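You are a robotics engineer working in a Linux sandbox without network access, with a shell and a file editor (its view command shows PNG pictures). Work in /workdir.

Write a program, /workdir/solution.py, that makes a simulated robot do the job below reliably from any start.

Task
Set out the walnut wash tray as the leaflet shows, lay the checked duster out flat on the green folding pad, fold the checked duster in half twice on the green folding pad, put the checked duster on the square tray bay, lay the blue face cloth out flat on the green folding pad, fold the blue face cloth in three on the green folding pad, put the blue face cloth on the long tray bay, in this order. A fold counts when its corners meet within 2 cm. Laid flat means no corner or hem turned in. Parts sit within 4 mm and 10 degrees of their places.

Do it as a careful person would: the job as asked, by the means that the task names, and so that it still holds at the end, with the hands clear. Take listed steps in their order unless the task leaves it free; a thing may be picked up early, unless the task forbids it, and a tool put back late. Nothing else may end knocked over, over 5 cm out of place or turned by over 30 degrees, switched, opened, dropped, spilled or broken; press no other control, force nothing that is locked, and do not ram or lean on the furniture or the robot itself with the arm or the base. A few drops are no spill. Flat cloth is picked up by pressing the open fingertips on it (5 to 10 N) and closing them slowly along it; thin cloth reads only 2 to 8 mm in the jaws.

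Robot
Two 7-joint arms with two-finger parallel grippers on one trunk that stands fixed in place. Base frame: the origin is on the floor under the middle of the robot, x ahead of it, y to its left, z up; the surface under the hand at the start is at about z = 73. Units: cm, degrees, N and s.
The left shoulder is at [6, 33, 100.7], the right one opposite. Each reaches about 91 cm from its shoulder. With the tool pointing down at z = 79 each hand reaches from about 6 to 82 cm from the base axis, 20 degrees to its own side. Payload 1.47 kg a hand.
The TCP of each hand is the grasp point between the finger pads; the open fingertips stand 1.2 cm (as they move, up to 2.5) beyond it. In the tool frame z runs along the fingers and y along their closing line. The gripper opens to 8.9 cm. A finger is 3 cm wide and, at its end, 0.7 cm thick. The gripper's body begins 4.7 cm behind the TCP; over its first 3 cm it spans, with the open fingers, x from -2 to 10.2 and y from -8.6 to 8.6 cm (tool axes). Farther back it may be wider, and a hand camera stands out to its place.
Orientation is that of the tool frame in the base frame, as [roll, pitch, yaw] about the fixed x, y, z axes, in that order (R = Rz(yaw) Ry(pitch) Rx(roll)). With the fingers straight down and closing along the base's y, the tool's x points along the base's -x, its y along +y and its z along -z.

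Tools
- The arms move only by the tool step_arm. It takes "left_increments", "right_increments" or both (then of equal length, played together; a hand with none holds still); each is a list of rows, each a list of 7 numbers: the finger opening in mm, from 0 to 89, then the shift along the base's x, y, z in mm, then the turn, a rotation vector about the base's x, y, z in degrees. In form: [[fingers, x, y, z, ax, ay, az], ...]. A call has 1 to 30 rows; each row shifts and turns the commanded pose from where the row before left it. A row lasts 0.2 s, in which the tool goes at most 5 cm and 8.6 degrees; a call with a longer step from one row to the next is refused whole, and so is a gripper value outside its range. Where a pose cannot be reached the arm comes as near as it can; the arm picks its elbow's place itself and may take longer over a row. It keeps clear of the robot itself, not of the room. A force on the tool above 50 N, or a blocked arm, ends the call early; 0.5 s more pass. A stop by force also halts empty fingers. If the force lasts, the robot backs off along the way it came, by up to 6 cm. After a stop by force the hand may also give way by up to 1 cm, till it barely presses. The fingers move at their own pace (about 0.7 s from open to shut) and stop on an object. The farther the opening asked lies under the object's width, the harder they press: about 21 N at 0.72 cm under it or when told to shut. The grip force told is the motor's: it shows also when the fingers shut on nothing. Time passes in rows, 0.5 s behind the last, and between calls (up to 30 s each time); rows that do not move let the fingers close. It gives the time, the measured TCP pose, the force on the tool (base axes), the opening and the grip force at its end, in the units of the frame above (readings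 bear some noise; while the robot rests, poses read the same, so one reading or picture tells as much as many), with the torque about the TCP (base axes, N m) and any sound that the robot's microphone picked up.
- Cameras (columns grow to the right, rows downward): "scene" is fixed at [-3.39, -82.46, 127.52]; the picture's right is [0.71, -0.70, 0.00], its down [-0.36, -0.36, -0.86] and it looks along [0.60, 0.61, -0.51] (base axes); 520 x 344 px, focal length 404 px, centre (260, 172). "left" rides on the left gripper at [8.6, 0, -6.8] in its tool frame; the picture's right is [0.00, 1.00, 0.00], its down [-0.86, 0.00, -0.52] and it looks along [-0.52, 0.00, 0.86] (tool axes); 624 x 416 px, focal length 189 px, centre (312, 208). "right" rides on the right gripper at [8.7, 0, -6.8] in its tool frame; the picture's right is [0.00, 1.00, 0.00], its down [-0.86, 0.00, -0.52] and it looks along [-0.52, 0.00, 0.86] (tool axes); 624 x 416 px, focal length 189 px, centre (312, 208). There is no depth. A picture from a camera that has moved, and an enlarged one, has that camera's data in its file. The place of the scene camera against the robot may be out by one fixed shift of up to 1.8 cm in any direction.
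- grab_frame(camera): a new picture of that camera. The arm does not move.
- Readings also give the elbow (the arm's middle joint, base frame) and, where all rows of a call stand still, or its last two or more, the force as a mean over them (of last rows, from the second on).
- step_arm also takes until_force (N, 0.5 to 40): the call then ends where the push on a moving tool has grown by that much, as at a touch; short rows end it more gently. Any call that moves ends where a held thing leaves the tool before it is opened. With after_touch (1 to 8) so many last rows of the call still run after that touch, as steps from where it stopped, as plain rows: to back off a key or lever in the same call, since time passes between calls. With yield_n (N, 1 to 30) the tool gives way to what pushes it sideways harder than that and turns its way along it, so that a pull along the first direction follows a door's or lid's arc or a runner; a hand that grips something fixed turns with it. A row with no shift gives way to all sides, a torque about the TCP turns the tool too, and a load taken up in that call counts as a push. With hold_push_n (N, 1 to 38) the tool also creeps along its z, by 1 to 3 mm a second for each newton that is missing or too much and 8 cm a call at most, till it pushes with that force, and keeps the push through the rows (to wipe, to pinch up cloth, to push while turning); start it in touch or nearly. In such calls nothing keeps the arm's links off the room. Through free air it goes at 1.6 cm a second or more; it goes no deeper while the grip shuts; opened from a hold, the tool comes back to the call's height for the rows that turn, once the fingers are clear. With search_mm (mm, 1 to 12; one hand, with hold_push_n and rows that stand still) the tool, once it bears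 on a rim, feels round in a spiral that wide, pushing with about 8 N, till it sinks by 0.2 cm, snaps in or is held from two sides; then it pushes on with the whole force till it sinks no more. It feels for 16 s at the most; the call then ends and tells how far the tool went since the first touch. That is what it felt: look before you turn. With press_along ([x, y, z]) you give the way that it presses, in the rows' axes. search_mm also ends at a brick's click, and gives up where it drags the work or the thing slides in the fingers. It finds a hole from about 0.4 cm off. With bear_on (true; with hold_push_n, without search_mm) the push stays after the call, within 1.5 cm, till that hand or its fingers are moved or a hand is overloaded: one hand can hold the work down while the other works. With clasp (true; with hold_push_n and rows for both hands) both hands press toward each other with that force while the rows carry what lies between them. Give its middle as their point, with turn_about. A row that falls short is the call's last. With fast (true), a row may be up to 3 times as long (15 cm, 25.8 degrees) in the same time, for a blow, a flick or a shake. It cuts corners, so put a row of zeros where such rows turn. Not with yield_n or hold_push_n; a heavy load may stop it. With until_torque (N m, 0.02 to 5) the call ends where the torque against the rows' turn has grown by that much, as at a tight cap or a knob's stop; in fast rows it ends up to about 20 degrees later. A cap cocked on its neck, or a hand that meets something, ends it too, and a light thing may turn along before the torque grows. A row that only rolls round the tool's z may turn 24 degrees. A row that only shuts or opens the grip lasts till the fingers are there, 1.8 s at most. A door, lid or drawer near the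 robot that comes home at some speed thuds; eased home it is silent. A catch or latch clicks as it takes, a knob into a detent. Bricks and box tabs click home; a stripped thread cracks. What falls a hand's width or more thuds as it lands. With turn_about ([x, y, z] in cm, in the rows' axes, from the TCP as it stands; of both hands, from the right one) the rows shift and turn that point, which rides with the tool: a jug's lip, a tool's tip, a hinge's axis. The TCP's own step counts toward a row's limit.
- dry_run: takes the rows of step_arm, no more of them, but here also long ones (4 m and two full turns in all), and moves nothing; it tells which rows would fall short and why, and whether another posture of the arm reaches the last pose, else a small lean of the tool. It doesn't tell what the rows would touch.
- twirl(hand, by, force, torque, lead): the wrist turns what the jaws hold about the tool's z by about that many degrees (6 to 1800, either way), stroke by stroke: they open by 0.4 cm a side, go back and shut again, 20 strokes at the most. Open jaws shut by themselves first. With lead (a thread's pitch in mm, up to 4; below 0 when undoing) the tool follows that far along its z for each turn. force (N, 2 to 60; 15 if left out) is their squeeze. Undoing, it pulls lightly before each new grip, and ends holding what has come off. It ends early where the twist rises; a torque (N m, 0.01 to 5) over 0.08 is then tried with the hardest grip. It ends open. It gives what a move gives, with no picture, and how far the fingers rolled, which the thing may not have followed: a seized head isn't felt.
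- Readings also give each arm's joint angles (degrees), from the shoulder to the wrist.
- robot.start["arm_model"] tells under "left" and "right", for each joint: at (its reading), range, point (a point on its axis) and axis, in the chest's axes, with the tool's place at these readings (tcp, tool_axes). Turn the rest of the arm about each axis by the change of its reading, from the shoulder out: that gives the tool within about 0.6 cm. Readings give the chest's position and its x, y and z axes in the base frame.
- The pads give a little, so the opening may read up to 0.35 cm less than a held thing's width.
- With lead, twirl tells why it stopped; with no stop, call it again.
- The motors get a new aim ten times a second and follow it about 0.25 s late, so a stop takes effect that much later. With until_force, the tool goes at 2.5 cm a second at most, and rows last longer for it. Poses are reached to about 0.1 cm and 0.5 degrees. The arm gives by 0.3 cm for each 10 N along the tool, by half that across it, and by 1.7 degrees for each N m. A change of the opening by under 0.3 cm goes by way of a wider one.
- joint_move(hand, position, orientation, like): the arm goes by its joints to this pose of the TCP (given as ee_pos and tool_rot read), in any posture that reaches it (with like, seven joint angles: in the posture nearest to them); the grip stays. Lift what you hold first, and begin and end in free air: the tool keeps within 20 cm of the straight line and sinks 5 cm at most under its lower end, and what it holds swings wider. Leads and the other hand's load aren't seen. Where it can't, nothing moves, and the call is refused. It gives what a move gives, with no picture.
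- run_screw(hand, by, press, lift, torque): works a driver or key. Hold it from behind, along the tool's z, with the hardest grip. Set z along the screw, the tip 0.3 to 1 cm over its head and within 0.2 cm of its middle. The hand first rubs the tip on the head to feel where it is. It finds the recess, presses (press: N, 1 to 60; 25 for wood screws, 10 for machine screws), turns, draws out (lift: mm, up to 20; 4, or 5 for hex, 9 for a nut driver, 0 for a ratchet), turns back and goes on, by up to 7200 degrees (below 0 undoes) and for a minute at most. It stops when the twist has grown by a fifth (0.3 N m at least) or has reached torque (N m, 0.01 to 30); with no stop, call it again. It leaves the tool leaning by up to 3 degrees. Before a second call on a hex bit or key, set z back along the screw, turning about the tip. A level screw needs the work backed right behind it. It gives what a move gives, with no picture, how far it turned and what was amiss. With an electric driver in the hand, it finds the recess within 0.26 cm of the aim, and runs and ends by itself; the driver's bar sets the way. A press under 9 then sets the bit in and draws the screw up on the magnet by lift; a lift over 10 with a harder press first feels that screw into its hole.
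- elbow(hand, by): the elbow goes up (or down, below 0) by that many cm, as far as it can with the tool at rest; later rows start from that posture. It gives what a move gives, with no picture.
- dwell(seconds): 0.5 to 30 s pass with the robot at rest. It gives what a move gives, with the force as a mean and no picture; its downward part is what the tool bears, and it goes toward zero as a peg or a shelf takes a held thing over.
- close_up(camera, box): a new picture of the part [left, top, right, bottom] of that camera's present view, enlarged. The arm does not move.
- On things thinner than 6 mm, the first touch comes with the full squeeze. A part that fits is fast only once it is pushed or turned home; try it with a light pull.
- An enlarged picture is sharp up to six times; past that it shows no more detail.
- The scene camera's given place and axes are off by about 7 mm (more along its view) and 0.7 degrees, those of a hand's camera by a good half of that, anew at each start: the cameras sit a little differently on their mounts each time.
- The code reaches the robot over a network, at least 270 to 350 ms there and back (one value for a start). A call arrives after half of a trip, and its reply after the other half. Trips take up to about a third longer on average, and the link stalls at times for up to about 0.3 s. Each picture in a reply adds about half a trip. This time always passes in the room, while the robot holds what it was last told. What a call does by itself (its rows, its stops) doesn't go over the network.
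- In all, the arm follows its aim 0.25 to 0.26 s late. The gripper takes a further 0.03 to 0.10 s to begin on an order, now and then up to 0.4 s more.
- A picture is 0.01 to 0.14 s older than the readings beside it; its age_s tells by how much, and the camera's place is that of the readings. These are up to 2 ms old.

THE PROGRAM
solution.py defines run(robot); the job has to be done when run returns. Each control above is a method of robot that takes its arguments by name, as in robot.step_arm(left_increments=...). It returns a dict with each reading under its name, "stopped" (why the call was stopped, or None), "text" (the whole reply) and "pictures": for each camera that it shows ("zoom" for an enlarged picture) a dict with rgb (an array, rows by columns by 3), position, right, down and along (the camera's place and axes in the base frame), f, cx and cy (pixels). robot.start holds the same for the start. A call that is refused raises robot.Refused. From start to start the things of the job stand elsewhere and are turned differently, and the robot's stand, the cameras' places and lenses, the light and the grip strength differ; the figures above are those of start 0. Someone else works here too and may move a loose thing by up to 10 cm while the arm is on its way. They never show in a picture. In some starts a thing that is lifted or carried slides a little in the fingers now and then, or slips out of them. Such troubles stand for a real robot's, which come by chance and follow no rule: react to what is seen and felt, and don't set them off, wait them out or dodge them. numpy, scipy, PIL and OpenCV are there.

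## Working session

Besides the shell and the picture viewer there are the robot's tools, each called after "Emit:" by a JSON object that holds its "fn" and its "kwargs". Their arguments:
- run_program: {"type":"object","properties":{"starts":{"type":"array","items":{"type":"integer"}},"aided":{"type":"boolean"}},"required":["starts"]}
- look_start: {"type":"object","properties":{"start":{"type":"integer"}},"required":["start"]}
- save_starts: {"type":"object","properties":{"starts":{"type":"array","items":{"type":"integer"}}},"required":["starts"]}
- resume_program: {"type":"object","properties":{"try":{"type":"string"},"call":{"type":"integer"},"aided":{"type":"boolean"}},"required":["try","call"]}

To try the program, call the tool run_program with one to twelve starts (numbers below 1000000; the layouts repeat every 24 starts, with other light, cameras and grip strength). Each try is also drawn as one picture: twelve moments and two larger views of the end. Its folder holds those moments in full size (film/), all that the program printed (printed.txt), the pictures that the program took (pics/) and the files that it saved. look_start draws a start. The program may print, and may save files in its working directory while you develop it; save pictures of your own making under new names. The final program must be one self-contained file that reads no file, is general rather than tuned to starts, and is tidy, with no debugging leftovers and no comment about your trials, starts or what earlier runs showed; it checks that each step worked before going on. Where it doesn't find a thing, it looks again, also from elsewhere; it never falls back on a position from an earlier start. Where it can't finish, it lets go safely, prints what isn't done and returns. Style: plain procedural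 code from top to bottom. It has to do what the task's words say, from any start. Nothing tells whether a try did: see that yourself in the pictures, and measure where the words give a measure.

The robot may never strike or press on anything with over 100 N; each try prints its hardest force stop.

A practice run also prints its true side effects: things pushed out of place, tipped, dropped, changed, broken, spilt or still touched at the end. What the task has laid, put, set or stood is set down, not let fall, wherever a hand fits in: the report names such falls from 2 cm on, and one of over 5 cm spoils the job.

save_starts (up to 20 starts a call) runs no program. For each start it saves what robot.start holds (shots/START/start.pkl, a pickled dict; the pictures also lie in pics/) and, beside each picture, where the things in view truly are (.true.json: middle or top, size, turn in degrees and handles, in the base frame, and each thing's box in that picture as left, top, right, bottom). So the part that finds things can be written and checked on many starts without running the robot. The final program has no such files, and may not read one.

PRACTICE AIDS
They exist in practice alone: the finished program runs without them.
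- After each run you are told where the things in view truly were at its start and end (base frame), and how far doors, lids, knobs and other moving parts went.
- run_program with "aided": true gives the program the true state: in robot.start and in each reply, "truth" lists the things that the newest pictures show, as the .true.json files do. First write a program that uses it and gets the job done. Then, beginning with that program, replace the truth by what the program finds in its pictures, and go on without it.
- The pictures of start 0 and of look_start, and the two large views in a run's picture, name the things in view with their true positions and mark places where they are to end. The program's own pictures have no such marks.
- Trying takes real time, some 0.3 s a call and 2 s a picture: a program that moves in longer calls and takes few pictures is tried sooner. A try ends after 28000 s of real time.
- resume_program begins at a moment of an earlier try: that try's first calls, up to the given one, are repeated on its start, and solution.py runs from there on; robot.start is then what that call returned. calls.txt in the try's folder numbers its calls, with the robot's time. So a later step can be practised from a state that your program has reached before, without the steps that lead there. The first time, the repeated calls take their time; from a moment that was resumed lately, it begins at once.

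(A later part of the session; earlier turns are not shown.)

```bash
cd /workdir && sed -n 1,520p src/c_cloth.py
```

```text
# ---------------------------------------------------------------- seeing cloth

DUSTER, FACE_CLOTH = 'checked duster', 'blue face cloth'
CLOTH_SIZE = {DUSTER: 28.0, FACE_CLOTH: 26.0}
FLAT_SIDES = {DUSTER: (27.6, 27.8), FACE_CLOTH: (24.7, 25.7)}
CLOTH_Z = PAD_Z + 0.2
BITE = 3.2      # so much of a hem is taken between the jaws
LEAD = 1.5 * AHEAD
PATIENCE = 1200  # s


def cloth_mask(pic, cloth, where=True):
    red, blue, green = hues(pic)
    if cloth == DUSTER:
        mask = (red > 0.12) & (blue > 0.02 - 0.25 * red) & (red > blue)
    else:
        mask = (blue > 0.1) & (red < -0.1) & (red > -0.4 - 2 * blue)
    mask &= (pic['rgb'].max(2) > 35) & where
    found = patches(cv2.morphologyEx(mask.astype(np.uint8), cv2.MORPH_CLOSE, np.ones((5, 5), np.uint8)), 150)
    return found[0] if found else None


def outline(pic, cloth, z=CLOTH_Z):
    """The cloth's outline on the table, anticlockwise with a point every millimetre, or None."""
    ground = on_plane(pic, all_pixels(pic), z) - state['pad'][:2]
    mask = cloth_mask(pic, cloth, (abs(ground[..., 0] - 3) < 28) & (abs(ground[..., 1]) < 60))
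    if mask is None:
        return None
    line = gaussian_filter1d(on_plane(pic, border(mask), z), 1.0, axis=0, mode='wrap')
    if cross(line, np.roll(line, -1, 0)).sum() < 0:
        line = line[::-1]
    line = np.vstack([line, line[:1]])
    run = np.r_[0, np.cumsum(np.linalg.norm(np.diff(line, axis=0), axis=1))]
    return np.stack([np.interp(np.arange(0, run[-1], 0.1), run, line[:, k]) for k in range(2)], 1)


def area(line):
    return cross(line, np.roll(line, -1, 0)).sum() / 2


def straight_line(points):
    """A point on the best line through the points, its direction, and their scatter about it."""
    middle = points.mean(0)
    _, spread, ways = np.linalg.svd(points - middle, full_matrices=False)
    return middle, ways[0], spread[1] / math.sqrt(len(points))


def corners(line):
    """The outline's convex corners, each with a 'flaw' that is small for a true corner of the cloth."""
    count, found = len(line), []
    before, after = line - np.roll(line, 15, 0), np.roll(line, -15, 0) - line
    turn = np.degrees(np.arctan2(cross(before, after), (before * after).sum(1)))
    for i in np.nonzero(turn > 40)[0]:
        if turn[i] < turn[(i + np.arange(-15, 16)) % count].max():
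            continue
        (m0, back, r0), (m1, on, r1) = [straight_line(line[(i + way * np.arange(5, 35)) % count]) for way in (-1, 1)]
        back, on = back * np.sign(back @ (m0 - line[i])), on * np.sign(on @ (m1 - line[i]))
        if abs(cross(back, on)) < 0.3:
            continue
        point = m0 + back * cross(m1 - m0, on) / cross(back, on)
        angle = math.degrees(math.acos(back @ on))
        flaw = abs(angle - 90) / 20 + max(r0, r1) / 0.12 + norm(point - line[i]) / 0.6
        found.append(dict(index=i, point=point, back=back, on=on, angle=angle, flaw=flaw))
    return found


def quadrangle(line):
    """The four corners, anticlockwise, in which the outline's straightened sides meet."""
    box = cv2.boxPoints(cv2.minAreaRect(line.astype(np.float32))).astype(float)
    if area(box) < 0:
        box = box[::-1]
    ends = [int(np.argmin(np.linalg.norm(line - corner, axis=1))) for corner in box]
    sides = []
    for first, last in zip(ends, np.roll(ends, -1)):
        count = (last - first) % len(line)
        if count < 20:
            return box
        sides.append(straight_line(line[(first + np.arange(count // 10, count - count // 10)) % len(line)]))
    points = []
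    for (m0, d0, _), (m1, d1, _) in zip(sides[-1:] + sides[:-1], sides):
        if abs(cross(d0, d1)) < 0.5:
            return box
        points.append(m0 + d0 * cross(m1 - m0, d1) / cross(d0, d1))
    return np.array(points)


def side_lengths(quad):
    return np.linalg.norm(np.roll(quad, -1, 0) - quad, axis=1)


def corner_gaps(line, quad):
    return np.array([np.linalg.norm(line - corner, axis=1).min() for corner in quad])


def hems(quad):
    """Each side's two ends and its outward normal."""
    return [(np.array([first, last]), -left_of(unit(last - first))) for first, last in zip(quad, np.roll(quad, -1, 0))]


def hem_facing(quad, way):
    return max(hems(quad), key=lambda hem: hem[1] @ way)


def depth_in(line, point):
    return cv2.pointPolygonTest(line.astype(np.float32), (float(point[0]), float(point[1])), True)


def time_used():
    """The share that has passed of the time that is spent on bettering one cloth."""
    return (state['reading']['clock'] - state['begun']) / PATIENCE


def work_place():
    return np.array([max(state['pad'][0], 42), state['pad'][1]])


def look_at(cloth, point, z=CLOTH_Z, half=21):
    """Both hands draw back, and the cloth's outline is taken from over the point."""
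    hand = 'left' if point[1] > state['pad'][1] - 15 else 'right'
    view = viewpoint(at(point - 2 * AHEAD, PAD_Z), 15 + 1.1 * half, 180)
    move({hand: goal(at(place(hand), view[0][2])), OTHER[hand]: park(OTHER[hand])}, {hand: view})
    for h in HANDS:
        tidy_posture(h, 80)
    line = outline(close_up(hand, at(point, PAD_Z), half), cloth, z)
    if line is not None:  # DEV
        q = quadrangle(line); p = state['pad'][:2]; log('LOOK area', round(area(line)), 'sides', side_lengths(q).round(1), 'gaps', corner_gaps(line, q).round(1), 'mid', (q.mean(0) - p).round(1), 'K', [(*(k['point'] - p).round().astype(int).tolist(), round(k['angle']), round(float(k['flaw']), 1)) for k in corners(line)])  # DEV
        t = state['truth'].get(cloth)  # DEV
        if t: log('TRUE', (np.array(t['corners']) - at(p, PAD_Z)).round(1), 'top', round(t['top_z'] - PAD_Z, 1))  # DEV
    return line


def find_cloth(cloth, shift=(0, 0)):
    """The cloth's outline from straight above. It is looked for first at the shift from the pad, then all over the table."""
    for shift in (shift, (2, 26), (16, 30), (0, 0), (-4, -32), (18, 0), (4, 48)):
        point = state['pad'][:2] + shift
        for _ in range(3):
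            line = look_at(cloth, point)
            if line is None or area(line) < 40:
                break
            if abs(line - point).max() < 19:
                return line
            point = (line.min(0) + line.max(0)) / 2
        else:
            return line
    raise Trouble('the %s was not found' % cloth)


# ---------------------------------------------------------------- handling cloth

def holds_cloth(*hands):
    return all(jaws(hand) > 0.07 for hand in hands)


def tips(hand, point, height, yaw, lean=(0, 0), slant=0):
    """A goal with the fingertips so high over the point. The hand slants across its closing line as asked, or as its reach needs."""
    poses = []
    for extra in sorted(range(-56, 57, 2), key=lambda extra: abs(extra - slant)):
        attitude = np.r_[yaw, lean + extra * direction(yaw)]
        frame = tool_axes(attitude)
        poses.append((at(point, PAD_Z + height + 1.5 * abs(frame[2, 0])) - TIP * frame[:, 2], attitude))
        if stretch(hand, *poses[-1]) < LONGEST:
            break
    tcp, attitude = min(poses, key=lambda pose: stretch(hand, *pose))
    return goal(tcp, yaw, attitude[1:])


def with_grip(goals, grip):
    return {hand: (*rest, grip) for hand, (*rest, _) in goals.items()}


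def shifted(shift, hands=HANDS):
    return {hand: goal(aim(hand) + shift) for hand in hands}


def approach(pose, opening):
    """Brings the fingertips just over the cloth. pose(height) gives the hands' goals. If two hands must turn far, the left goes first."""
    high = with_grip(pose(17), opening)
    for hand in HANDS:
        if hand not in high and state['grip'][hand] > 5 and norm(place(hand) - park(hand)[0]) > 5:
            move({hand: park(hand)})
    if len(high) > 1 and sum(abs(high[h][1] - OUTWARD[h]) for h in HANDS) > 60:
        move({**high, 'right': goal([high['right'][0][0], *place('right')[1:]], min(high['right'][1], 270))})
    else:
        move(high)
    for hand in high:
        tidy_posture(hand)
    move(high, pose(7), pose(0.7))


def scooping(goals, opening, outward, depth):
    """The goals for jaws that are open at an edge, whose outward normal is given for each hand: the inner finger stands
    at the goal, on cloth that is so deep, and the hand is tipped so that the outer finger scrapes the pad."""
    tilt = math.asin(min(10 * depth / max(opening, 1), 0.15))
    return {h: goal(point + at(outward[h] * (opening / 20 + TIP * math.sin(tilt)), TIP * (math.cos(tilt) - 1)),
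                    yaw, lean - math.degrees(tilt) * outward[h], opening) for h, (point, yaw, lean, _) in goals.items() if h in outward}


def pinch(pose, opening, outward=None, depth=0, push=7):
    """Presses the open fingertips on the cloth and closes them along it; a hand that catches nothing tries again.
    At an edge the inner finger stays put, while the outer one sweeps in."""
    hands = list(pose(0))
    for wider, push in ((0, push), (7, 9), (14, 9)):
        sweep = {h: outward[h] if outward and (depth or not wider) else np.zeros(2) for h in hands}
        if wider:
            move({**scooping(pose(3), opening + wider, sweep, depth), 'rows': 4}, scooping(pose(0.7), opening + wider, sweep, depth))
        else:
            approach(lambda height: scooping(pose(height), opening, sweep, depth), opening)
        gaps = np.linspace(opening + wider, 0, int((opening + wider) / 3.4) + 1)[1:]
        move({**shifted(0, hands), 'rows': 3}, *[scooping(pose(0.7), gap, sweep, depth) for gap in gaps], {'rows': 1}, hold_push_n=push)
        tell('pinched')  # DEV
        hands = [h for h in hands if not holds_cloth(h)]
        if not hands:
            return
        log('MISS', hands)  # DEV
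        move(shifted(2 * UP, hands))
    raise Trouble('the cloth was not caught')


def splay_for(span):
    """How far each of two hands has to lean outward when their fingertips are so close."""
    return 2.9 * (15 + 5 * any(flip % 360 for flip in state['flip'].values()) - span)


def abreast(middle, height, span, angle=90, lean=(0, 0), splay=0):
    """Goals for both hands side by side, the left hand at that angle from the right one; with no span, for the right alone."""
    way, splay = direction(angle), max(splay, splay_for(span)) if span else 0
    return {h: tips(h, middle + SIDE[h] * span / 2 * way, height, OUTWARD[h] + angle - 90 + state['flip'][h],
                    np.asarray(lean) - SIDE[h] * splay * way) for h in (HANDS if span else ['right'])}


def stand_abreast(ends, prefer=90, flip=360):
    """The middle, span and angle for a hand at each end. A wrist that is short of range is turned on by the flip."""
    middle, span, angle = np.mean(ends, 0), norm(ends[1] - ends[0]), nearest_turn(heading(ends[1] - ends[0]), prefer, 180)
    state['flip'] = {}
    for h in HANDS:
        point, yaw = middle + SIDE[h] * span / 2 * direction(angle), OUTWARD[h] + angle - 90
        state['flip'][h] = next((-SIDE[h] * by for by in (0, flip) if in_range(h, point, yaw - SIDE[h] * by)), -SIDE[h] * 180)
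    return middle, span, angle


def draw_down(pose, end, ahead, hang, drag=3):
    """Legs that lay hanging cloth down by drawing it along. pose(place, height) gives the hands' goals."""
    return [pose(end - (hang + drag + 2) * ahead, hang + 4), {**pose(end - (hang + drag) * ahead, hang + 0.5), 'step': 2.5},
            {**pose(end - 2 * ahead, 2.5), 'step': 3}]


def let_go(hands, ahead, opening=45):
    """Opens the jaws while the hands go on a little, so that the rear fingers leave the cloth in place, and lifts them."""
    move({**with_grip(shifted(at(ahead * opening / 25, 0), hands), opening), 'rows': 5, 'ease': True},
         shifted(at(ahead * opening / 25, 9), hands))


def shake(hands):
    move(*[shifted(at(shift * AHEAD, 0), hands) for shift in (2.2, -2.2, 2.2, -2.2, 0)], {'rows': 5})


def shake_out(hand):
    """Jerks the hand up and down and to and fro, to loosen a tangle."""
    jerks = [(0, -100), (0, 100)] * 2 + [(60, 0), (-120, 0), (120, 0), (-120, 0), (60, 0)] + [(0, 0)] * 8
    call('step_arm', fast=True, **{hand + '_increments': [[0, x, 0, z, 0, 0, 0] for x, z in jerks]})


def draw_taut():
    """The hands go apart until the hem between them is straight. Returns the span at which to hold it."""
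    if not holds_cloth(*HANDS):
        raise Trouble('a corner slipped')
    move({**{h: goal(place(h) + [0, 4 * SIDE[h], 0]) for h in HANDS}, 'rows': 13}, until_force=2.5)
    tell('taut')  # DEV
    return norm(place('left') - place('right')) - 0.6


def move_anyhow(*legs):
    try:
        move(*legs)
    except Trouble:
        pass


def lift_clear(hands):
    move_anyhow({**{h: goal(grip=89 if place(h)[2] > 82 else 35) for h in hands}, 'rows': 4})
    move_anyhow({h: goal(at(place(h), max(place(h)[2], 90))) for h in hands})
    for hand in hands:
        move_anyhow({hand: park(hand)})
        tidy_posture(hand)


def put_down_anyhow():
    """After a mishap: lowers whatever cloth is held, onto the pad if it hangs high, lets go and lifts the hands clear."""
    holders = [h for h in HANDS if state['grip'][h] < 5 and holds_cloth(h)]
    if any(place(h)[2] > 86 for h in holders):
        if len(holders) == 1:
            lift_clear([OTHER[holders[0]]])
        middle, span = work_place(), 20 * (len(holders) - 1)
        move_anyhow({h: goal(at(place(h), max(place(h)[2], 104))) for h in holders},
                    *[{h: tips(h, middle + [x, SIDE[h] * span / 2], height, OUTWARD[h]) for h in holders} for x, height in ((-10, 28), (8, 2))])
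    if holders:
        move_anyhow({h: goal(at(place(h), min(place(h)[2], 78.5))) for h in holders})
    lift_clear(HANDS)


# ---------------------------------------------------------------- laying cloth out flat

def hanging_place():
    return np.array([min(state['pad'][0] - 3, 42), state['pad'][1], 122.0])


def inward(hand, lean):
    return 0, -SIDE[hand] * lean


def against_tray(line):
    return line[:, 1].min() < state['tray'][1] + TRAY_HALF + 1.7


def spot_clear_of_walls(line):
    """Where a cloth in or against the tray can be pinched without catching a wall or meeting a part."""
    spots = [placed(state['tray'], (x, y)) for y in range(-10, 34) for x in range(-12, -3 if y < 24 else 16)
             if min(abs(y - wall) for wall in (SQUARE_BAY[2], TRAY_HALF)) > 4.5]
    return max(spots, key=lambda spot: depth_in(line, spot))


def pick_up_heap(line):
    """A hand takes the heap, if it can near its outermost lobe, and holds it up over the pad. Returns that hand."""
    pad, hand = state['pad'][:2], 'left' if line[:, 1].mean() > state['pad'][1] - 15 else 'right'
    reach = np.linalg.norm(line - line.mean(0), axis=1) - 100 * (line[:, 0] < max(pad[0] - PAD_HALF, 27))
    lobe = line[np.argmax(reach)]
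    way = unit(line[np.linalg.norm(line - lobe, axis=1) < 6].mean(0) - lobe)
    spot, opening = lobe + 4 * way, 60
    yaw = yaw_to_close_along(hand, spot, left_of(way), 180 + 45 * SIDE[hand])
    if spot[1] < state['tray'][1] + TRAY_HALF + 8:
        spot, opening, yaw = spot_clear_of_walls(line), 45, 180
    pinch(lambda height: {hand: tips(hand, spot, height, yaw)}, opening)
    move({hand: goal(at(spot, 104 if hand == 'left' else 114))}, {hand: goal(hanging_place(), OUTWARD[hand], inward(hand, 35))})
    shake_out(hand)
    return hand


def lowest_pixel(pic, cloth, top):
    """The lowest point in the picture of the cloth that hangs from the top."""
    ray = rays(pic, all_pixels(pic))
    mask = cloth_mask(pic, cloth, abs(pic['position'][0] + ray[..., 0] * (top[1] - pic['position'][1]) / ray[..., 1] - top[0]) < 16)
    if mask is None:
        raise Trouble('the hanging cloth is not seen')
    slope = ray[mask, 2] / np.abs(ray[mask, 1])
    return all_pixels(pic)[mask][slope < slope.min() + 1.5 / pic['f']].mean(0)


def take_lowest_point(hand, cloth, deeper):
    """The hand takes the lowest point of the cloth that hangs from the other. Returns the hanging length."""
    side, top = SIDE[hand], place(OTHER[hand])
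    attitude = OUTWARD[hand], inward(hand, 70)
    move({hand: goal([top[0], top[1] + 22 * side, 98], *attitude, 89)})
    pic = picture(hand)
    ray = rays(pic, lowest_pixel(pic, cloth, top))
    height = max(pic['position'][2] + ray[2] * (top[1] - pic['position'][1]) / ray[1] + 5.5, 91)
    pics = []
    for shift in (-7, 7):
        move({hand: goal([top[0] + shift, top[1] + 15 * side, height])})
        pics.append(picture(hand))
    tip = triangulate(pics, [lowest_pixel(pic, cloth, top) for pic in pics])
    log('tip', tip, 'len', norm(tip - top))  # DEV
    if norm((tip - top)[:2]) > 16 or not 9 < top[2] - tip[2] < 42:
        raise Trouble('the lowest point of the cloth is not clear')
    fingers = axes(hand)[:, 2]
    spot = tip + (0.7 + 0.6 * deeper) * UP + (deeper - 0.5) * fingers
    move({hand: goal(spot - 8 * fingers, grip=80)}, {hand: goal(spot), 'step': 3}, {hand: goal(grip=0), 'rows': 5})
    tell('took')  # DEV
    return norm(tip - top)


def hand_over(hand):
    """The hand that holds the low end goes up, while the other comes down and, unless that end has slipped, lets go.
    Returns the hand that is then free."""
    giver, start, top = OTHER[hand], place(hand), hanging_place()
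    span, legs = 0.85 * norm(start - place(giver)), []
    for part, angle in ((0.5, 55), (1, 110)):
        point = start + (top - start) * part
        apart = span * np.array([0, SIDE[giver] * math.sin(math.radians(angle)), math.cos(math.radians(angle))])
        legs.append({hand: goal(point, lean=inward(hand, 70 - 35 * part)), 'step': 4,
                     giver: goal(point + apart, lean=inward(giver, 35))})
    move(*legs)
    free = giver if holds_cloth(hand) else hand
    move({free: goal(grip=70), 'rows': 3}, {free: goal(top + [0, 26 * SIDE[free], -5]), OTHER[free]: goal(top)})
    shake_out(OTHER[free])
    return free


def take_opposite_corners(cloth, holder):
    """The hands take the lowest point in turn, until the cloth hangs at the length of its diagonal."""
    hand, taken, missed = OTHER[holder], 0, 0
    while missed < 3:
        if not holds_cloth(OTHER[hand]):
            raise Trouble('the cloth is not in the jaws')
        length = take_lowest_point(hand, cloth, 1.5 * missed)
        if not holds_cloth(hand):
            missed += 1
            move({hand: goal(grip=89), 'rows': 3}, {hand: goal(place(hand) + [0, 9 * SIDE[hand], 2])})
            continue
        taken, missed = taken + 1, 0
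        if (taken > 1 and length > 1.05 * CLOTH_SIZE[cloth]) or taken == 4:
            return
        hand = hand_over(hand)
    raise Trouble('no corner was caught')


def take_apex(cloth, span):
    """Lays the cloth as a triangle from its diagonal, and the right hand goes over to the apex. Returns the taut span."""
    pad, size = state['pad'][:2], CLOTH_SIZE[cloth]
    end = np.array([max(pad[0] - 12, 33), pad[1]])
    move(*draw_down(lambda xy, height: abreast(xy, height, span, splay=20), end, -AHEAD, 0.6 * size, 4),
         {**abreast(end, 0.5, span, splay=20), 'step': 2})
    move({'right': goal(grip=40), 'rows': 3}, {'right': goal(place('right') + [0, -3, 8])})
    for inset, opening in ((2.0, 45), (2.8, 55), (3.5, 60)):
        move({'right': viewpoint(at(pad + [1, -6], PAD_Z), 32, OUTWARD['right'], 15)})
        line = outline(close_up('right', at(pad + [1, 0], PAD_Z), 20), cloth)
        found = [] if line is None else corners(line)
        log('apex', [(*(k['point'] - pad).round().astype(int).tolist(), round(k['angle']), round(float(k['flaw']), 1), round(norm(k['point'] - place('left')[:2]))) for k in found])  # DEV
        found = [k for k in found if norm(k['point'] - place('left')[:2]) > 0.6 * size]
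        if not found or not holds_cloth('left'):
            raise Trouble('no corner shows')
        apex = max(found, key=lambda k: k['point'][0] - 2 * k['flaw'])
        spot = line[apex['index']] + inset * (apex['on'] + apex['back'])
        yaw = yaw_to_close_along('right', spot, apex['back'], 90)
        pinch(lambda height: {'right': tips('right', spot, height, yaw)}, opening)
        move(shifted(at(unit(place('left')[:2] - spot), 3), ['right']))
        if jaws('right') > 0.12:
            break
        let_go(['right'], 0 * AHEAD)
    else:
        raise Trouble('the corner was not caught')
    span = norm(place('left') - place('right'))
    move(shifted(10 * UP), abreast(hanging_place()[:2], size + 6, span))
    return draw_taut()


def lay_from_hem(cloth, span, ahead):
    """Lays out the cloth that hangs from two neighbouring corners."""
    hang = CLOTH_SIZE[cloth] - BITE
    end = np.maximum(work_place() + ahead * (hang - CLOTH_SIZE[cloth] / 2 + 3), [29, -np.inf])
    move(abreast(hanging_place()[:2], hang + 7, span))
    shake(HANDS)
    if not holds_cloth(*HANDS):
        raise Trouble('a corner slipped')
    move(*draw_down(lambda xy, height: abreast(xy, height, span), end, ahead, hang), {**abreast(end, 0.5, span), 'step': 1})
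    let_go(HANDS, ahead)
    return ahead


def lay_from_heap(cloth, line):
    """Finds two neighbouring corners of the heap and lays the cloth out from them. Returns the direction of laying."""
    state['flip'] = {hand: 0 for hand in HANDS}
    take_opposite_corners(cloth, pick_up_heap(line))
    low = min(HANDS, key=lambda h: place(h)[2])
    span, middle = norm(place('left') - place('right')), at(state['pad'][:2] + [4, 0], 105)
    apart = span * np.array([0, 0.33 * SIDE[low], -0.3])
    move({low: goal(middle + apart, lean=inward(low, 50)), OTHER[low]: goal(middle - apart, lean=inward(OTHER[low], 30))})
    span = take_apex(cloth, span - 2)
    if span > 1.05 * CLOTH_SIZE[cloth]:
        span = take_apex(cloth, span)
    return lay_from_hem(cloth, span, AHEAD)


def best_hem(cloth, line):
    """The ends and the outward normal of the straight edge that looks most like a whole hem, or None.
    Hems at the sides, which are awkward for two hands, count for less."""
    size, best = CLOTH_SIZE[cloth], None
    for first, last in itertools.permutations(corners(line), 2):
        ends = np.array([first['point'], last['point']])
        length, way = norm(ends[1] - ends[0]), unit(ends[1] - ends[0])
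        between = np.roll(line, -first['index'], 0)[:(last['index'] - first['index']) % len(line)]
        bow = np.abs(cross(between - ends[0], way)).max()
        flaw = min(first['flaw'], 4) + min(last['flaw'], 4) + bow + 0.6 * abs(length - size) + 1.5 * abs(way @ AHEAD)
        if 0.65 * size < length < 1.08 * size and bow < 2.5 and min(first['flaw'], last['flaw']) < 3 and (best is None or flaw < best[0]):
            best = flaw, ends, -left_of(way)
    log('hem', best and (round(float(best[0]), 1), (best[1] - state['pad'][:2]).round().tolist()))  # DEV
    return best and best[1:]


def lay_again(cloth, line, ends, normal, face):
    """Takes the cloth up by the ends of a hem and lays it out again, with face -1 the other way up. Returns the direction of laying."""
    way = unit(ends[1] - ends[0])
    spots = [next((end + sign * way * inset for inset in np.arange(1.8, 6, 0.3)
                   if depth_in(line, end + sign * way * inset - 3.6 * normal) > 1.2), end + sign * way * 6) - BITE * normal
             for end, sign in zip(ends, (1, -1))]
    middle, span, angle = stand_abreast(spots, 90 - 20 * np.sign(np.mean(ends, 0)[1]), 180)
    pinch(lambda height: abreast(middle, height, span, angle), 45, dict.fromkeys(HANDS, normal))
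    move(abreast(middle - 2 * normal, 4, span, angle))
    if not holds_cloth(*HANDS):
        raise Trouble('the hem was not caught')
    move(*[abreast(hanging_place()[:2], CLOTH_SIZE[cloth] + 2, span, turned) for turned in np.linspace(angle, 90, 4)])
    log('span', span)  # DEV
    return lay_from_hem(cloth, draw_taut(), face * AHEAD * np.sign(direction(angle - 90) @ normal))


def draw_smooth(cloth, line, way):
    """Presses the fingertips on the ends of the hem that faces that way and draws the cloth along, which smooths what trails."""
    spots, normal = hem_facing(quadrangle(line), way)
    spots = [next((spot - back * normal for back in np.arange(0, 4, 0.1) if depth_in(line, spot - back * normal) > 1.9), spot)
             for spot in drawn_in(spots, 2.4)]
    middle, span, angle = stand_abreast(spots)
    end = state['pad'][:2] + way * np.clip((middle - state['pad'][:2]) @ way + 3, CLOTH_SIZE[cloth] / 2 - 0.6, PAD_HALF - 2.9)
    lean = -AHEAD * np.clip(2.5 * (36 - end[0]), 0, 22)
    approach(lambda height: abreast(middle, height, span, angle, lean), 0)
    move({**shifted(0), 'rows': 3}, {**abreast(end, 0.7, span + 0.6, 90, lean), 'step': 0.6}, hold_push_n=5)
    move(shifted(8 * UP))


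def wipe(hand, spot, way, length, prefer):
    """The shut fingertips press on the cloth at the spot, and one stays there while the other wipes so far that way."""
    yaw = yaw_to_close_along(hand, spot, way, prefer)
    approach(lambda height: {hand: tips(hand, spot, height, yaw)}, 0)
    stroke = [with_grip({hand: tips(hand, spot + gap / 2 * way, 0.7, yaw)}, 10 * gap) for gap in np.linspace(0, length, 18)[1:]]
    move({**shifted(0, [hand]), 'rows': 4}, *stroke, {'rows': 2}, hold_push_n=8)
    move(shifted(8 * UP, [hand]))


def turn_out(line):
    """Opens the largest dog-ear by wiping outward over it."""
```

```bash
cd /workdir && sed -n 520,800p src/c_cloth.py; cat src/d_job.py src/y_dev.py src/x_exp14.py
```

```text
    """Opens the largest dog-ear by wiping outward over it."""
    quad = quadrangle(line)
    gaps = corner_gaps(line, quad)
    corner, inset = quad[gaps.argmax()], min(2 * gaps.max() + 3, 8.3)
    outward, hand = unit(corner - quad.mean(0)), 'left' if corner[1] > state['pad'][1] else 'right'
    wipe(hand, corner - inset * outward, outward, inset - 0.5, 180 + 20 * SIDE[hand])


def fits(line, length, width, slack):
    """Whether the outline is a rectangle of that size, with whole corners."""
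    quad = quadrangle(line)
    sides = side_lengths(quad)
    misfit = min(abs(np.roll(sides, k) - [length, width, length, width]).max() for k in (0, 1))
    return misfit < slack and corner_gaps(line, quad).max() < slack


def lay_flat(cloth, line):
    """Works on the cloth until its outline is whole, on the pad. Returns the outline."""
    ahead, before, face, worth_drawing, wiped = AHEAD, 0, 1, [], False
    while time_used() < 1.6:
        covered, on_the_pad = area(line) / np.prod(FLAT_SIDES[cloth]), abs(line - state['pad'][:2]).max() < PAD_HALF + 0.5
        if fits(line, *FLAT_SIDES[cloth], 0.7 + 0.45 * time_used()) and covered > 0.97 - 0.012 * time_used() and on_the_pad:
            return line
        if time_used() > 1.2 and fits(line, *FLAT_SIDES[cloth], 2.2) and covered > 0.96 and on_the_pad:
            print('Not done: a corner of the %s stays turned in' % cloth)
            return line
        try:
            wiped = not wiped and covered > 0.95 and on_the_pad and 1 < corner_gaps(line, quadrangle(line)).max() < 3.6
            if wiped:
                log('WIPE')  # DEV
                turn_out(line)
            elif worth_drawing and covered > worth_drawing.pop(0) and not against_tray(line):
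                ahead = -ahead
                log('SMOOTH', 'd')  # DEV
                draw_smooth(cloth, line, ahead)
            else:
                hem = covered > max(0.53, min(before + 0.03, 0.8)) and not against_tray(line) and best_hem(cloth, line)
                before, face, worth_drawing = covered if hem else 0, -face if hem else face, []
                log(('RELAY' if face > 0 else 'VRELAY') if hem else 'HEAP')  # DEV
                ahead = lay_again(cloth, line, *hem, face) if hem else lay_from_heap(cloth, line)
                worth_drawing = [0.86, 0.95, 0.965]
        except MISHAPS as trouble:
            log('TROUBLE', trouble)  # DEV
            put_down_anyhow()
        line = find_cloth(cloth)
    raise Trouble('the %s would not lie flat' % cloth)


# ---------------------------------------------------------------- folding, and into the tray

def fold_line(line, ahead, share):
    """The ends of the line across the cloth that lies at this share of its length in that direction."""
    quad = quadrangle(line)
    rear, front = hem_facing(quad, -ahead)[0], hem_facing(quad, ahead)[0][::-1]
    return rear + (front - rear) * share


def drawn_in(ends, by):
    way = unit(ends[1] - ends[0])
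    return ends + [by * way, -by * way]


def lift_by_line(spots, hang, prefer):
    """Both hands pinch the cloth at the spots and lift it. Returns their middle, span and angle."""
    middle, span, angle = stand_abreast(spots, prefer, 180)
    pinch(lambda height: abreast(middle, height, span, angle), 48, push=8.5)
    move({**abreast(middle, hang, span, angle), 'step': 2})
    if not holds_cloth(*HANDS):
        raise Trouble('the fold was not caught')
    return middle, span, angle


def lay_crease(pose, end, ahead, level=1.05, tilt=40):
    """Tips the held crease forward onto the cloth's level and slides the fingers off it. pose(place, height, lean) gives the goals."""
    down = pose(end, level, -tilt * ahead)
    move({**down, 'step': 1})
    move({**with_grip(shifted(0, down), 22), 'rows': 4, 'ease': True}, {**shifted(at(3 * ahead, 3), down), 'step': 1.5},
         pose(end + 3 * ahead, 12))


def crosswise():
    """The hands' angle for a hem that runs away from the robot: the hand on the pad's side is the near one."""
    return 0 if state['pad'][1] < 0 else 180


def folding_way():
    """The face cloth is folded towards the robot's middle."""
    return LEFT if state['pad'][1] < 0 else -LEFT


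def book(point, height, span, closed, last):
    """Goals for the hands as they close like a book, by that angle; point is the place of the first hand once they have.
    The last hand goes a little further ahead, as its half has to go round the outside of the second crease."""
    gap, turn = 3.5, math.radians(closed)
    bend = gap * math.pi / 2
    apart = (span - bend) * math.cos(turn) + bend * np.sinc(turn / math.pi)
    lean = max(2.9 * (15 + closed / 45 - apart), 0)
    return {h: tips(h, point + (SIDE[last] * gap + SIDE[h] * apart) / 2 * LEFT + (h == last) * closed / 90 * LEAD, height,
                    OUTWARD[h] - SIDE[h] * closed, inward(h, lean)) for h in HANDS}


def fold_in_four(cloth, line):
    """The cloth is lifted by its middle line and laid down in half. The hands keep hold of that crease,
    close like a book to bring its two halves face to face, and lay these down one upon the other."""
    hang, pad = CLOTH_SIZE[cloth] / 2 - 2.2, state['pad']
    end = np.array([max(pad[0] + 2, 44), pad[1]])
    span = lift_by_line(drawn_in(fold_line(line, AHEAD, 0.5), 6.3), hang + 2, 90)[1]
    move(*draw_down(lambda point, height: abreast(point, height, span), end, AHEAD, hang, 2),
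         {**abreast(end, 1, span), 'step': 1}, {'rows': 3}, {**abreast(end - 7 * AHEAD, hang, span), 'step': 2})
    last = 'left' if pad[1] > 0 else 'right'
    first, ahead = OTHER[last], -SIDE[last] * LEFT
    end = np.array([max(pad[0] - 4, 42), pad[1]]) + 3 * ahead
    opened, shut = end - 5 * AHEAD - 3 * ahead, end - (hang + 4) * ahead
    move({**book(opened, hang + 5, span, 0, last), 'step': 2},
         *[{**book(opened + (shut - opened) * closed / 90, hang + 5, span, closed, last), 'rows': 3} for closed in range(15, 91, 15)], {'rows': 4})
    if not holds_cloth(*HANDS):
        raise Trouble('the crease slipped')
    move(*draw_down(lambda point, height: book(point, height, span, 90, last), end, ahead, hang, 2)[1:])
    move({first: book(end, 1.05, span, 90, last)[first], last: book(end, 2.2, span, 90, last)[last], 'step': 1})
    move({first: goal(grip=22), 'rows': 4, 'ease': True}, {**shifted(at(3 * ahead, 3), [first]), 'step': 1.5},
         shifted(at(4 * ahead, 14), [first]), {first: park(first)})
    move({last: tips(last, end + LEAD - 1.5 * ahead, 2.6, 180), 'step': 1})
    lay_crease(lambda point, height, lean=(0, 0): {last: tips(last, point, height, 180, lean)}, end + LEAD, ahead, 1.8)


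def cloth_end(hand, cloth, start, ahead):
    """The last point of the cloth on the pad, going from the start in that direction."""
    pic = picture(hand)
    mask, points = cloth_mask(pic, cloth), np.array([at(start + way * ahead, CLOTH_Z) for way in np.arange(4, 18, 0.1)])
    covered = [] if mask is None else points[sample(pic, mask.astype(float), points) > 0.5]
    if not len(covered):
        raise Trouble('the far hem is not seen')
    return covered[-1, :2]


def fold_in_three(cloth, line):
    """The cloth is lifted a third of the way along, and that crease is laid on the far hem: three layers in one move."""
    ahead = folding_way()
    middle, span, first_angle = lift_by_line(drawn_in(fold_line(line, ahead, 0.315), 1.8), CLOTH_SIZE[cloth] / 3 - 1.7, crosswise())
    way = direction(first_angle)
    ahead = left_of(way) * np.sign(left_of(way) @ ahead)
    far = {h: cloth_end(h, cloth, middle + SIDE[h] * (span / 2 - 2) * way, ahead) for h in HANDS}
    log('far hem', [round(float((far[h] - middle) @ ahead), 1) for h in HANDS])  # DEV
    end, angle = (far['left'] + far['right']) / 2 - 1.9 * ahead, nearest_turn(heading(far['left'] - far['right']), first_angle, 360)

    def pose(point, height, lean=(0, 0)):
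        return abreast(point, height, span, angle, lean)

    move(*[{**pose(end - back * ahead, height, -lean * ahead), 'step': 1.5} for back, height, lean in ((4.9, 6.5, 0), (1.5, 4.8, 5), (0.2, 2.8, 20))])
    lay_crease(pose, end, ahead)
    move({h: goal(place(h) + [0, 12 * SIDE[h], 3]) for h in HANDS})


def bay_middle(bay):
    return placed(state['tray'], [(bay[0] + bay[1]) / 2, (bay[2] + bay[3]) / 2])


def in_tray(points):
    """The points in the tray's frame."""
    return placed(np.r_[0, 0, -state['tray'][2]], points - state['tray'][:2])


def look_in_bay(cloth, bay):
    line = look_at(cloth, bay_middle(bay), 74.2, 16)
    if line is None:
        raise Trouble('the %s is not seen on its bay' % cloth)
    return line


def draw_into_square_bay(cloth, line):
    """The right hand lifts the duster's second crease and leads it round a bend and over the tray's rim, the hems trailing."""
    ends, normal = hem_facing(quadrangle(line), -AHEAD)
    first, ahead = ends.mean(0) - 2.5 * normal, direction(state['tray'][2] - 90)
    last = bay_middle(SQUARE_BAY) + 4.8 * ahead
    turns = np.linspace(heading(normal) % 360, state['tray'][2] + 270, 7)
    bend = np.array([9.3 * direction(turn) - 8.5 * left_of(direction(turn)) for turn in turns])
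    bend += first - bend[0]
    bend += normal * max((bend[-1] - last) @ left_of(ahead), 0)

    def pose(point, height, lean=(0, 0), turn=turns[-1]):
        return {'right': tips('right', point, height, turn - 90, lean)}

    pinch(lambda height: pose(first, height, turn=turns[0]), 40, {'right': normal}, 0.5)
    move(*[{**pose(point, 4.5, turn=turn), 'step': 1.2} for point, turn in zip([first, *bend], [turns[0], *turns])])
    if not holds_cloth('right'):
        raise Trouble('the %s was not caught' % cloth)
    view(10)  # DEV
    move({**pose(last - 14 * ahead, 5.5), 'step': 1.5}, {**pose(last - 2 * ahead, 5.5), 'step': 1.5})
    lay_crease(pose, last, ahead, 1.5, 30)


def facing(middle, height, span, angle, lean, aside, slant):
    """Goals for the hands facing each other, the right hand at that angle from the left one, each set aside and leaning outward.
    The left one slants, to keep its wrist from under the right arm."""
    way, yaw = direction(angle), nearest_turn(angle + 90, 135, 180)
    return {h: tips(h, middle - SIDE[h] * span / 2 * way + aside[h] * left_of(way), height, yaw, SIDE[h] * lean[h] * way,
                    -slant * (h == 'left')) for h in HANDS}


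def plan_sling(span):
    """The hands' middle, angle, leans and side-steps for laying the strip, which lands a little to their right, in the long bay.
    If that is far for the left hand, it takes its end further left and stops as near as it can: the last value is by how much it stays short."""
    for short in np.arange(0, 20, 0.3):
        shift, aside = min(short, 1.6), {'left': np.clip(short - 1.6, 0, 2.2), 'right': 0}
        swing = short - shift - aside['left']
        end, turn = bay_middle(LONG_BAY) + [0.4 - 0.8 * shift, 0.5 + shift + swing / 2], state['tray'][2] - math.degrees(swing / span)
        lean = {'left': 7 + 3 * shift + 2 * swing, 'right': 15}
        point, yaw, tilt, _ = facing(end, 1.2, span, turn, lean, aside, 32)['left']
        if stretch('left', point, np.r_[yaw, tilt]) < LONGEST + 1.5:
            break
    log('short of the bay', short, tilt, aside['left'], swing)  # DEV
    return end, turn, lean, aside, swing


def nudge_tray(by):
    """The right hand's open fingers take the tray's far outer corner between them, and push it by so much."""
    yaw, z = 135 + state['tray'][2], TABLE_Z + 0.6 + finger_reach(5)
    touch, back = placed(state['tray'], (TRAY_HALF - 0.9, 0.9 - TRAY_HALF)), -2.5 * direction(yaw)
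    move({'right': goal(at(touch + back, 90), yaw, (0, 0), 50)}, {'right': goal(at(touch + back, z + 3))})
    if not move({'right': goal(at(touch + back, z)), 'step': 0.5}, until_force=5):
        state['nudged'] = True
        move({'right': goal(at(touch, z)), 'step': 0.3}, {'right': goal(at(touch + by, z)), 'step': 0.3}, until_force=25)
    tell('nudged'); log('by', by, state['reading']['right_wrist_force']); scene(at(touch + by, 75), 8)  # DEV
    move(shifted(at(back, 0), ['right']), shifted(at(back, 14), ['right']))
    find_tray()


def sling_into_long_bay(cloth, line):
    """The hands take the strip by its two ends and carry it sagging between them. Then one holds it while the other,
    with a loosened grip, strokes off its end, which straightens it. Returns by how much the strip stays short of the bay."""
    edges, bite, pad = {h: hem_facing(quadrangle(line), -SIDE[h] * AHEAD) for h in HANDS}, 5.4, state['pad'][:2]
    room = PAD_HALF - bite - 2, PAD_HALF    # an outer finger that stood beside the pad would catch on its edge
    spots = [np.clip(ends.mean(0) - bite * normal, pad - room, pad + room) for ends, normal in edges.values()]
    middle, span, angle = np.mean(spots, 0), norm(spots[1] - spots[0]), heading(spots[1] - spots[0])
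    sag, slack = 0.19 * span + 1.5, 0.88 * span
    if plan_sling(span)[-1] > 0 and 'nudged' not in state:
        nudge_tray(np.array([-3.1, np.clip(pad[1] - PAD_HALF - state['tray'][1] - TRAY_HALF - 0.5, 0, 2.7)]))
    end, turn, lean, aside, swing = plan_sling(span)
    pinch(lambda height: facing(middle, height, span, angle, dict.fromkeys(HANDS, 0), aside, 0), 10 * bite + 14,
          {h: normal for h, (_, normal) in edges.items()}, 0.2, 10)

    def pose(part, height, apart, hands=HANDS):
        goals = facing(middle + part * (end - middle), height, apart, angle + part * (turn - angle),
                       {h: lean[h] + 2.5 * max(16 - apart, 0) - 0.5 * max(apart - 16, 0) for h in HANDS}, aside, state.get('slant', 32) * part)
        return {h: goals[h] for h in hands}

    move({**pose(0, sag, slack), 'step': 1.2}, {**pose(0, 14 + sag, slack), 'step': 2.5})
    view(13); tell('lifted')  # DEV
    if not holds_cloth(*HANDS):
        raise Trouble('the %s was not caught' % cloth)
    move(*[{**pose(part, 14 + sag, slack), 'step': 2.5} for part in (0.3, 0.6, 0.8, 1)])
    loose, high = state.get('var', (9, 2.4))  # DEV
    move({**pose(1, sag + 1, slack), 'step': 2}, {**pose(1, 0.6 * sag + 1, 0.35 * slack + 0.65 * span), 'step': 1}, {**pose(1, high, span), 'step': 1})
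    for hand in ('right', 'left'):
        move({hand: goal(grip=10 * jaws(hand) + loose), 'rows': 3}, {**pose(1, high, span + 14, [hand]), 'step': 0.5})
        scene(at(end, 76), 10)  # DEV
        move({**pose(1, 7, span + 14, [hand]), 'step': 2})
        if hand == 'right':
            move(with_grip(pose(1, 6, span, [hand]), 0), {**pose(1, 1.2, span, [hand]), 'step': 2})
            move({**shifted(0, [hand]), 'rows': 4}, hold_push_n=6)
    move(shifted(4 * UP, ['right']), shifted([0, -10, 20], ['right']))
    move({'left': goal(place('left') + [5, 12, 7])}, {'left': goal(at(work_place() - 6 * LEFT, 98), lean=(0, 0))}, {'left': park('left')})
    return 1.4 * swing


# ---------------------------------------------------------------- the job

# heap: where from the pad it is looked for first; shortest, longest: bounds of the folded cloth's four sides,
# in rising order; rumpling: by how much its outline may be worse once it has been carried to its bay.
Folding = namedtuple('Folding', 'heap fold put bay shortest longest least_area rumpling')
FOLDINGS = {
    DUSTER: Folding((2, 26), fold_in_four, draw_into_square_bay, SQUARE_BAY, [13.0] * 4, [15.2] * 4, 196, 0.4),
    FACE_CLOTH: Folding((14, 30), fold_in_three, sling_into_long_bay, LONG_BAY, [7.3, 7.3, 22.6, 22.6], [9.2, 9.2, 27.6, 27.6], 190, 0.6),
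}


def untidiness(cloth, line):
    """By how many cm the outline is worse than that of a folded cloth whose corners meet."""
    folding, quad = FOLDINGS[cloth], quadrangle(line)
    sides = np.sort(side_lengths(quad))
    return max(*(folding.shortest - sides), *(sides - folding.longest), corner_gaps(line, quad).max() - 1.3,
               (folding.least_area - area(line)) / 20)


def overhang(line, bay):
    return max((bay[::2] - in_tray(line)).max(), (in_tray(line) - bay[1::2]).max())


def fold_and_put_away(cloth):
    """Lays the cloth flat, folds it and puts it on its bay, and begins again when one of these comes out badly."""
    folding, look = FOLDINGS[cloth], FOLDINGS[cloth].heap
    state['begun'] = state['reading']['clock']
    for allowance in np.arange(0, 1.5, 0.15):
        line = lay_flat(cloth, find_cloth(cloth, look))
        look = 0, 0
        try:
            log('FOLD', cloth)  # DEV
            folding.fold(cloth, line)
            line = find_cloth(cloth)
            log('FOLDED', float(untidiness(cloth, line))); scene(at(line.mean(0), 74), 9 if cloth == DUSTER else 11)  # DEV
            if untidiness(cloth, line) > allowance and time_used() < 1.1:
                continue
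            find_tray()
            short = folding.put(cloth, line) or 0
            look = bay_middle(folding.bay) - state['pad'][:2]
            line = look_in_bay(cloth, folding.bay)
            untidy, outside = untidiness(cloth, line) - folding.rumpling, overhang(line, folding.bay) - 1.4
            log('PUT', float(untidy), float(outside), float(short)); move({'right': park('right')}); scene(at(line.mean(0), 74.5), 9 if cloth == DUSTER else 11)  # DEV
            if max(untidy, outside - short) < allowance or time_used() > 1.1:
                if untidy > 0.5:
                    print('Not done: the corners of the %s do not meet' % cloth)
                if outside > 1:
                    print('Not done: the %s sticks out of its bay' % cloth)
                return
        except MISHAPS as trouble:
            log('TROUBLE', trouble)  # DEV
            put_down_anyhow()
    raise Trouble('the %s could not be folded and put away' % cloth)


def check_tray():
    """Looks whether the parts are still in their places, and sets back any that is not."""
    state.update(heaps=[], loose=[name for name in PARTS if name != DISH])
    find_tray()
    seen = survey('right', placed(state['tray'], (9, 7)), 100)[1]
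    log('check', [(name.split()[0], name in seen and (state['parts'][name][:2] - placed(state['tray'], PARTS[name].place)).round(1).tolist()) for name in state['loose']])  # DEV
    state['loose'] = [name for name in state['loose']
                      if name not in seen or norm(state['parts'][name][:2] - placed(state['tray'], PARTS[name].place)) > 0.6]
    set_out_parts()


def run(robot):
    begin(robot)
    to_do = ['the wash tray', *FOLDINGS]
    try:
        get_ready()
        set_out_tray()
        to_do.pop(0)
        tell('tray')  # DEV
        for cloth in FOLDINGS:
            fold_and_put_away(cloth)
            to_do.pop(0)
        check_tray()
    except MISHAPS as trouble:
        log('TROUBLE', trouble)  # DEV
        print('Stopped:', trouble, '- not done:', ', '.join(to_do or ['the last check of the tray']))
    except Exception:  # DEV
        import traceback; log(traceback.format_exc()[-900:])  # DEV
    lift_clear(HANDS)
    tell('end'); pickle.dump(state['replies'], open('log.pkl', 'wb'))  # DEV


def peek(hands=('left',)):
    for h in hands: close_up(h, place(h)+2*axes(h)[:,2], 4.5)


def view(half=15):
    """test only: the scene camera's view of the low hands"""
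    pic=state['robot'].start['pictures']['scene']; pic={k:np.array(v,float) for k,v in pic.items() if k in('position','right','down','along','f','cx','cy')}
    low=[place(h) for h in HANDS if state['grip'][h]<5] or [place('right')]
    p=np.mean(low,0); p[2]=(p[2]+73)/2; c=project(pic,p); r=half*pic['f']/((p-pic['position'])@pic['along']); sz=np.array([1.5*r,r]); c=np.clip(c,sz,[520,344]-sz)
    call('close_up',camera='scene',box=[int(v) for v in np.r_[c-sz,c+sz]])


def scene(p,half):
    pic=state['robot'].start['pictures']['scene']; pic={k:np.array(v,float) for k,v in pic.items() if k in('position','right','down','along','f','cx','cy')}
    c=project(pic,p); r=half*pic['f']/((p-pic['position'])@pic['along']); sz=np.array([1.5*r,r]); c=np.clip(c,sz,[520,344]-sz)
    call('close_up',camera='scene',box=[int(v) for v in np.r_[c-sz,c+sz]])
LAY={0: [44.28, 13.46, 100.36, 39.15, -24.67, 106.24], 1: [42.33, 18.68, 101.1, 35.23, -60.4, 101.43], 2: [43.9, 34.62, 105.88, 40.7, -53.02, 106.68], 3: [36.87, 13.17, 107.6, 33.26, -62.38, 98.76], 4: [43.78, 15.01, 105.75, 40.8, -21.86, 107.69], 5: [47.48, 15.26, 97.05, 35.02, -60.63, 101.34], 6: [43.8, 14.95, 99.72, 45.74, -28.57, 103.9], 7: [41.11, 21.31, 105.96, 46.68, -64.76, 99.88], 8: [47.51, 27.54, 101.84, 46.99, -64.39, 105.39], 9: [49.18, 11.56, 97.78, 33.22, -62.4, 101.9], 10: [39.55, 24.02, 104.21, 54.38, -8.93, 99.73], 11: [39.86, 23.5, 103.84, 44.79, -11.66, 104.46], 12: [56.92, 31.8, 99.68, 61.31, -19.17, 97.56], 13: [49.37, 20.31, 97.17, 35.26, -60.37, 105.53], 14: [41.62, 20.23, 104.04, 44.39, -67.52, 103.49], 15: [44.69, 38.35, 101.82, 50.25, -59.56, 100.51], 16: [49.24, 33.67, 97.41, 45.59, -8.03, 102.76], 17: [42.21, 19.03, 101.82, 47.09, -28.04, 102.4], 18: [48.66, 21.99, 97.19, 47.34, -63.94, 100.98], 19: [47.95,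 32.76, 102.8, 38.91, -55.88, 104.99], 20: [45.0, 10.72, 98.35, 43.37, -28.65, 102.9], 21: [42.51, 18.3, 106.47, 35.38, -60.23, 101.67], 22: [38.8, 25.25, 105.68, 59.81, -21.16, 97.55], 23: [47.71, 23.99, 97.42, 49.21, -22.22, 98.74]}
def layout():
    v=np.array(state['robot'].start['left_ee_pos']+state['robot'].start['right_ee_pos']); return min(LAY,key=lambda k:np.linalg.norm(v-LAY[k]))
VAR=[(3.5,2.4),(9,2.4),(16,1.9)]
STARTS=[0,3,17,20,6,9,12,13,4,7,10,15]
def attempt(f,*a):
    try: f(*a)
    except Exception as e:
        import traceback; log('TROUBLE', Trouble(e), traceback.format_exc()[-300:].replace('\n','|')); put_down_anyhow()
def blue(k):
    G=globals(); cloth=FACE_CLOTH; clock=lambda:state['reading']['clock']; state['begun']=clock(); G['PATIENCE']=380
    line=lay_flat(cloth,find_cloth(cloth,(14,30)))
    log('FOLD blue'); fold_in_three(cloth,line); line=find_cloth(cloth); log('FOLDED',float(untidiness(cloth,line))); scene(at(line.mean(0),74),10)
    real=G['plan_sling'],G['look_in_bay']; j=0
    while clock()<520 and untidiness(cloth,line)<1.1 and j<3:
        state.update(onpad=True,slant=56,var=VAR[(k+j)%3]); j+=1
        G['plan_sling']=lambda span:(work_place()+[0,-3],state['tray'][2],{'left':7,'right':15},{'left':0,'right':0},0)
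        G['look_in_bay']=lambda c,b:find_cloth(c)
        log('SLING pad',state['var']); sling_into_long_bay(cloth,line); line=find_cloth(cloth); log('PUT',float(untidiness(cloth,line))); scene(at(line.mean(0),74),10)
    G['plan_sling'],G['look_in_bay']=real; state.update(onpad=False,slant=32,var=VAR[(k+j)%3])
    find_tray(); log('SLING bay',state['var']); sling_into_long_bay(cloth,line); line=look_in_bay(cloth,LONG_BAY)
    log('PUT',float(untidiness(cloth,line)),float(overhang(line,LONG_BAY)),in_tray(quadrangle(line).mean(0))); move({'right': park('right')}); scene(at(line.mean(0),74.5),10)
def run(robot):
    begin(robot)
    k=int(np.asarray(robot.start['pictures']['scene']['rgb']).sum())%2; k=STARTS.index(layout())%3
    try:
        get_ready(); find_tray(); tell('tray')
        attempt(blue,k)
    except Exception as e:
        import traceback; log(traceback.format_exc()[-500:])
    tell('end'); pickle.dump(state['replies'],open('log.pkl','wb'))
```

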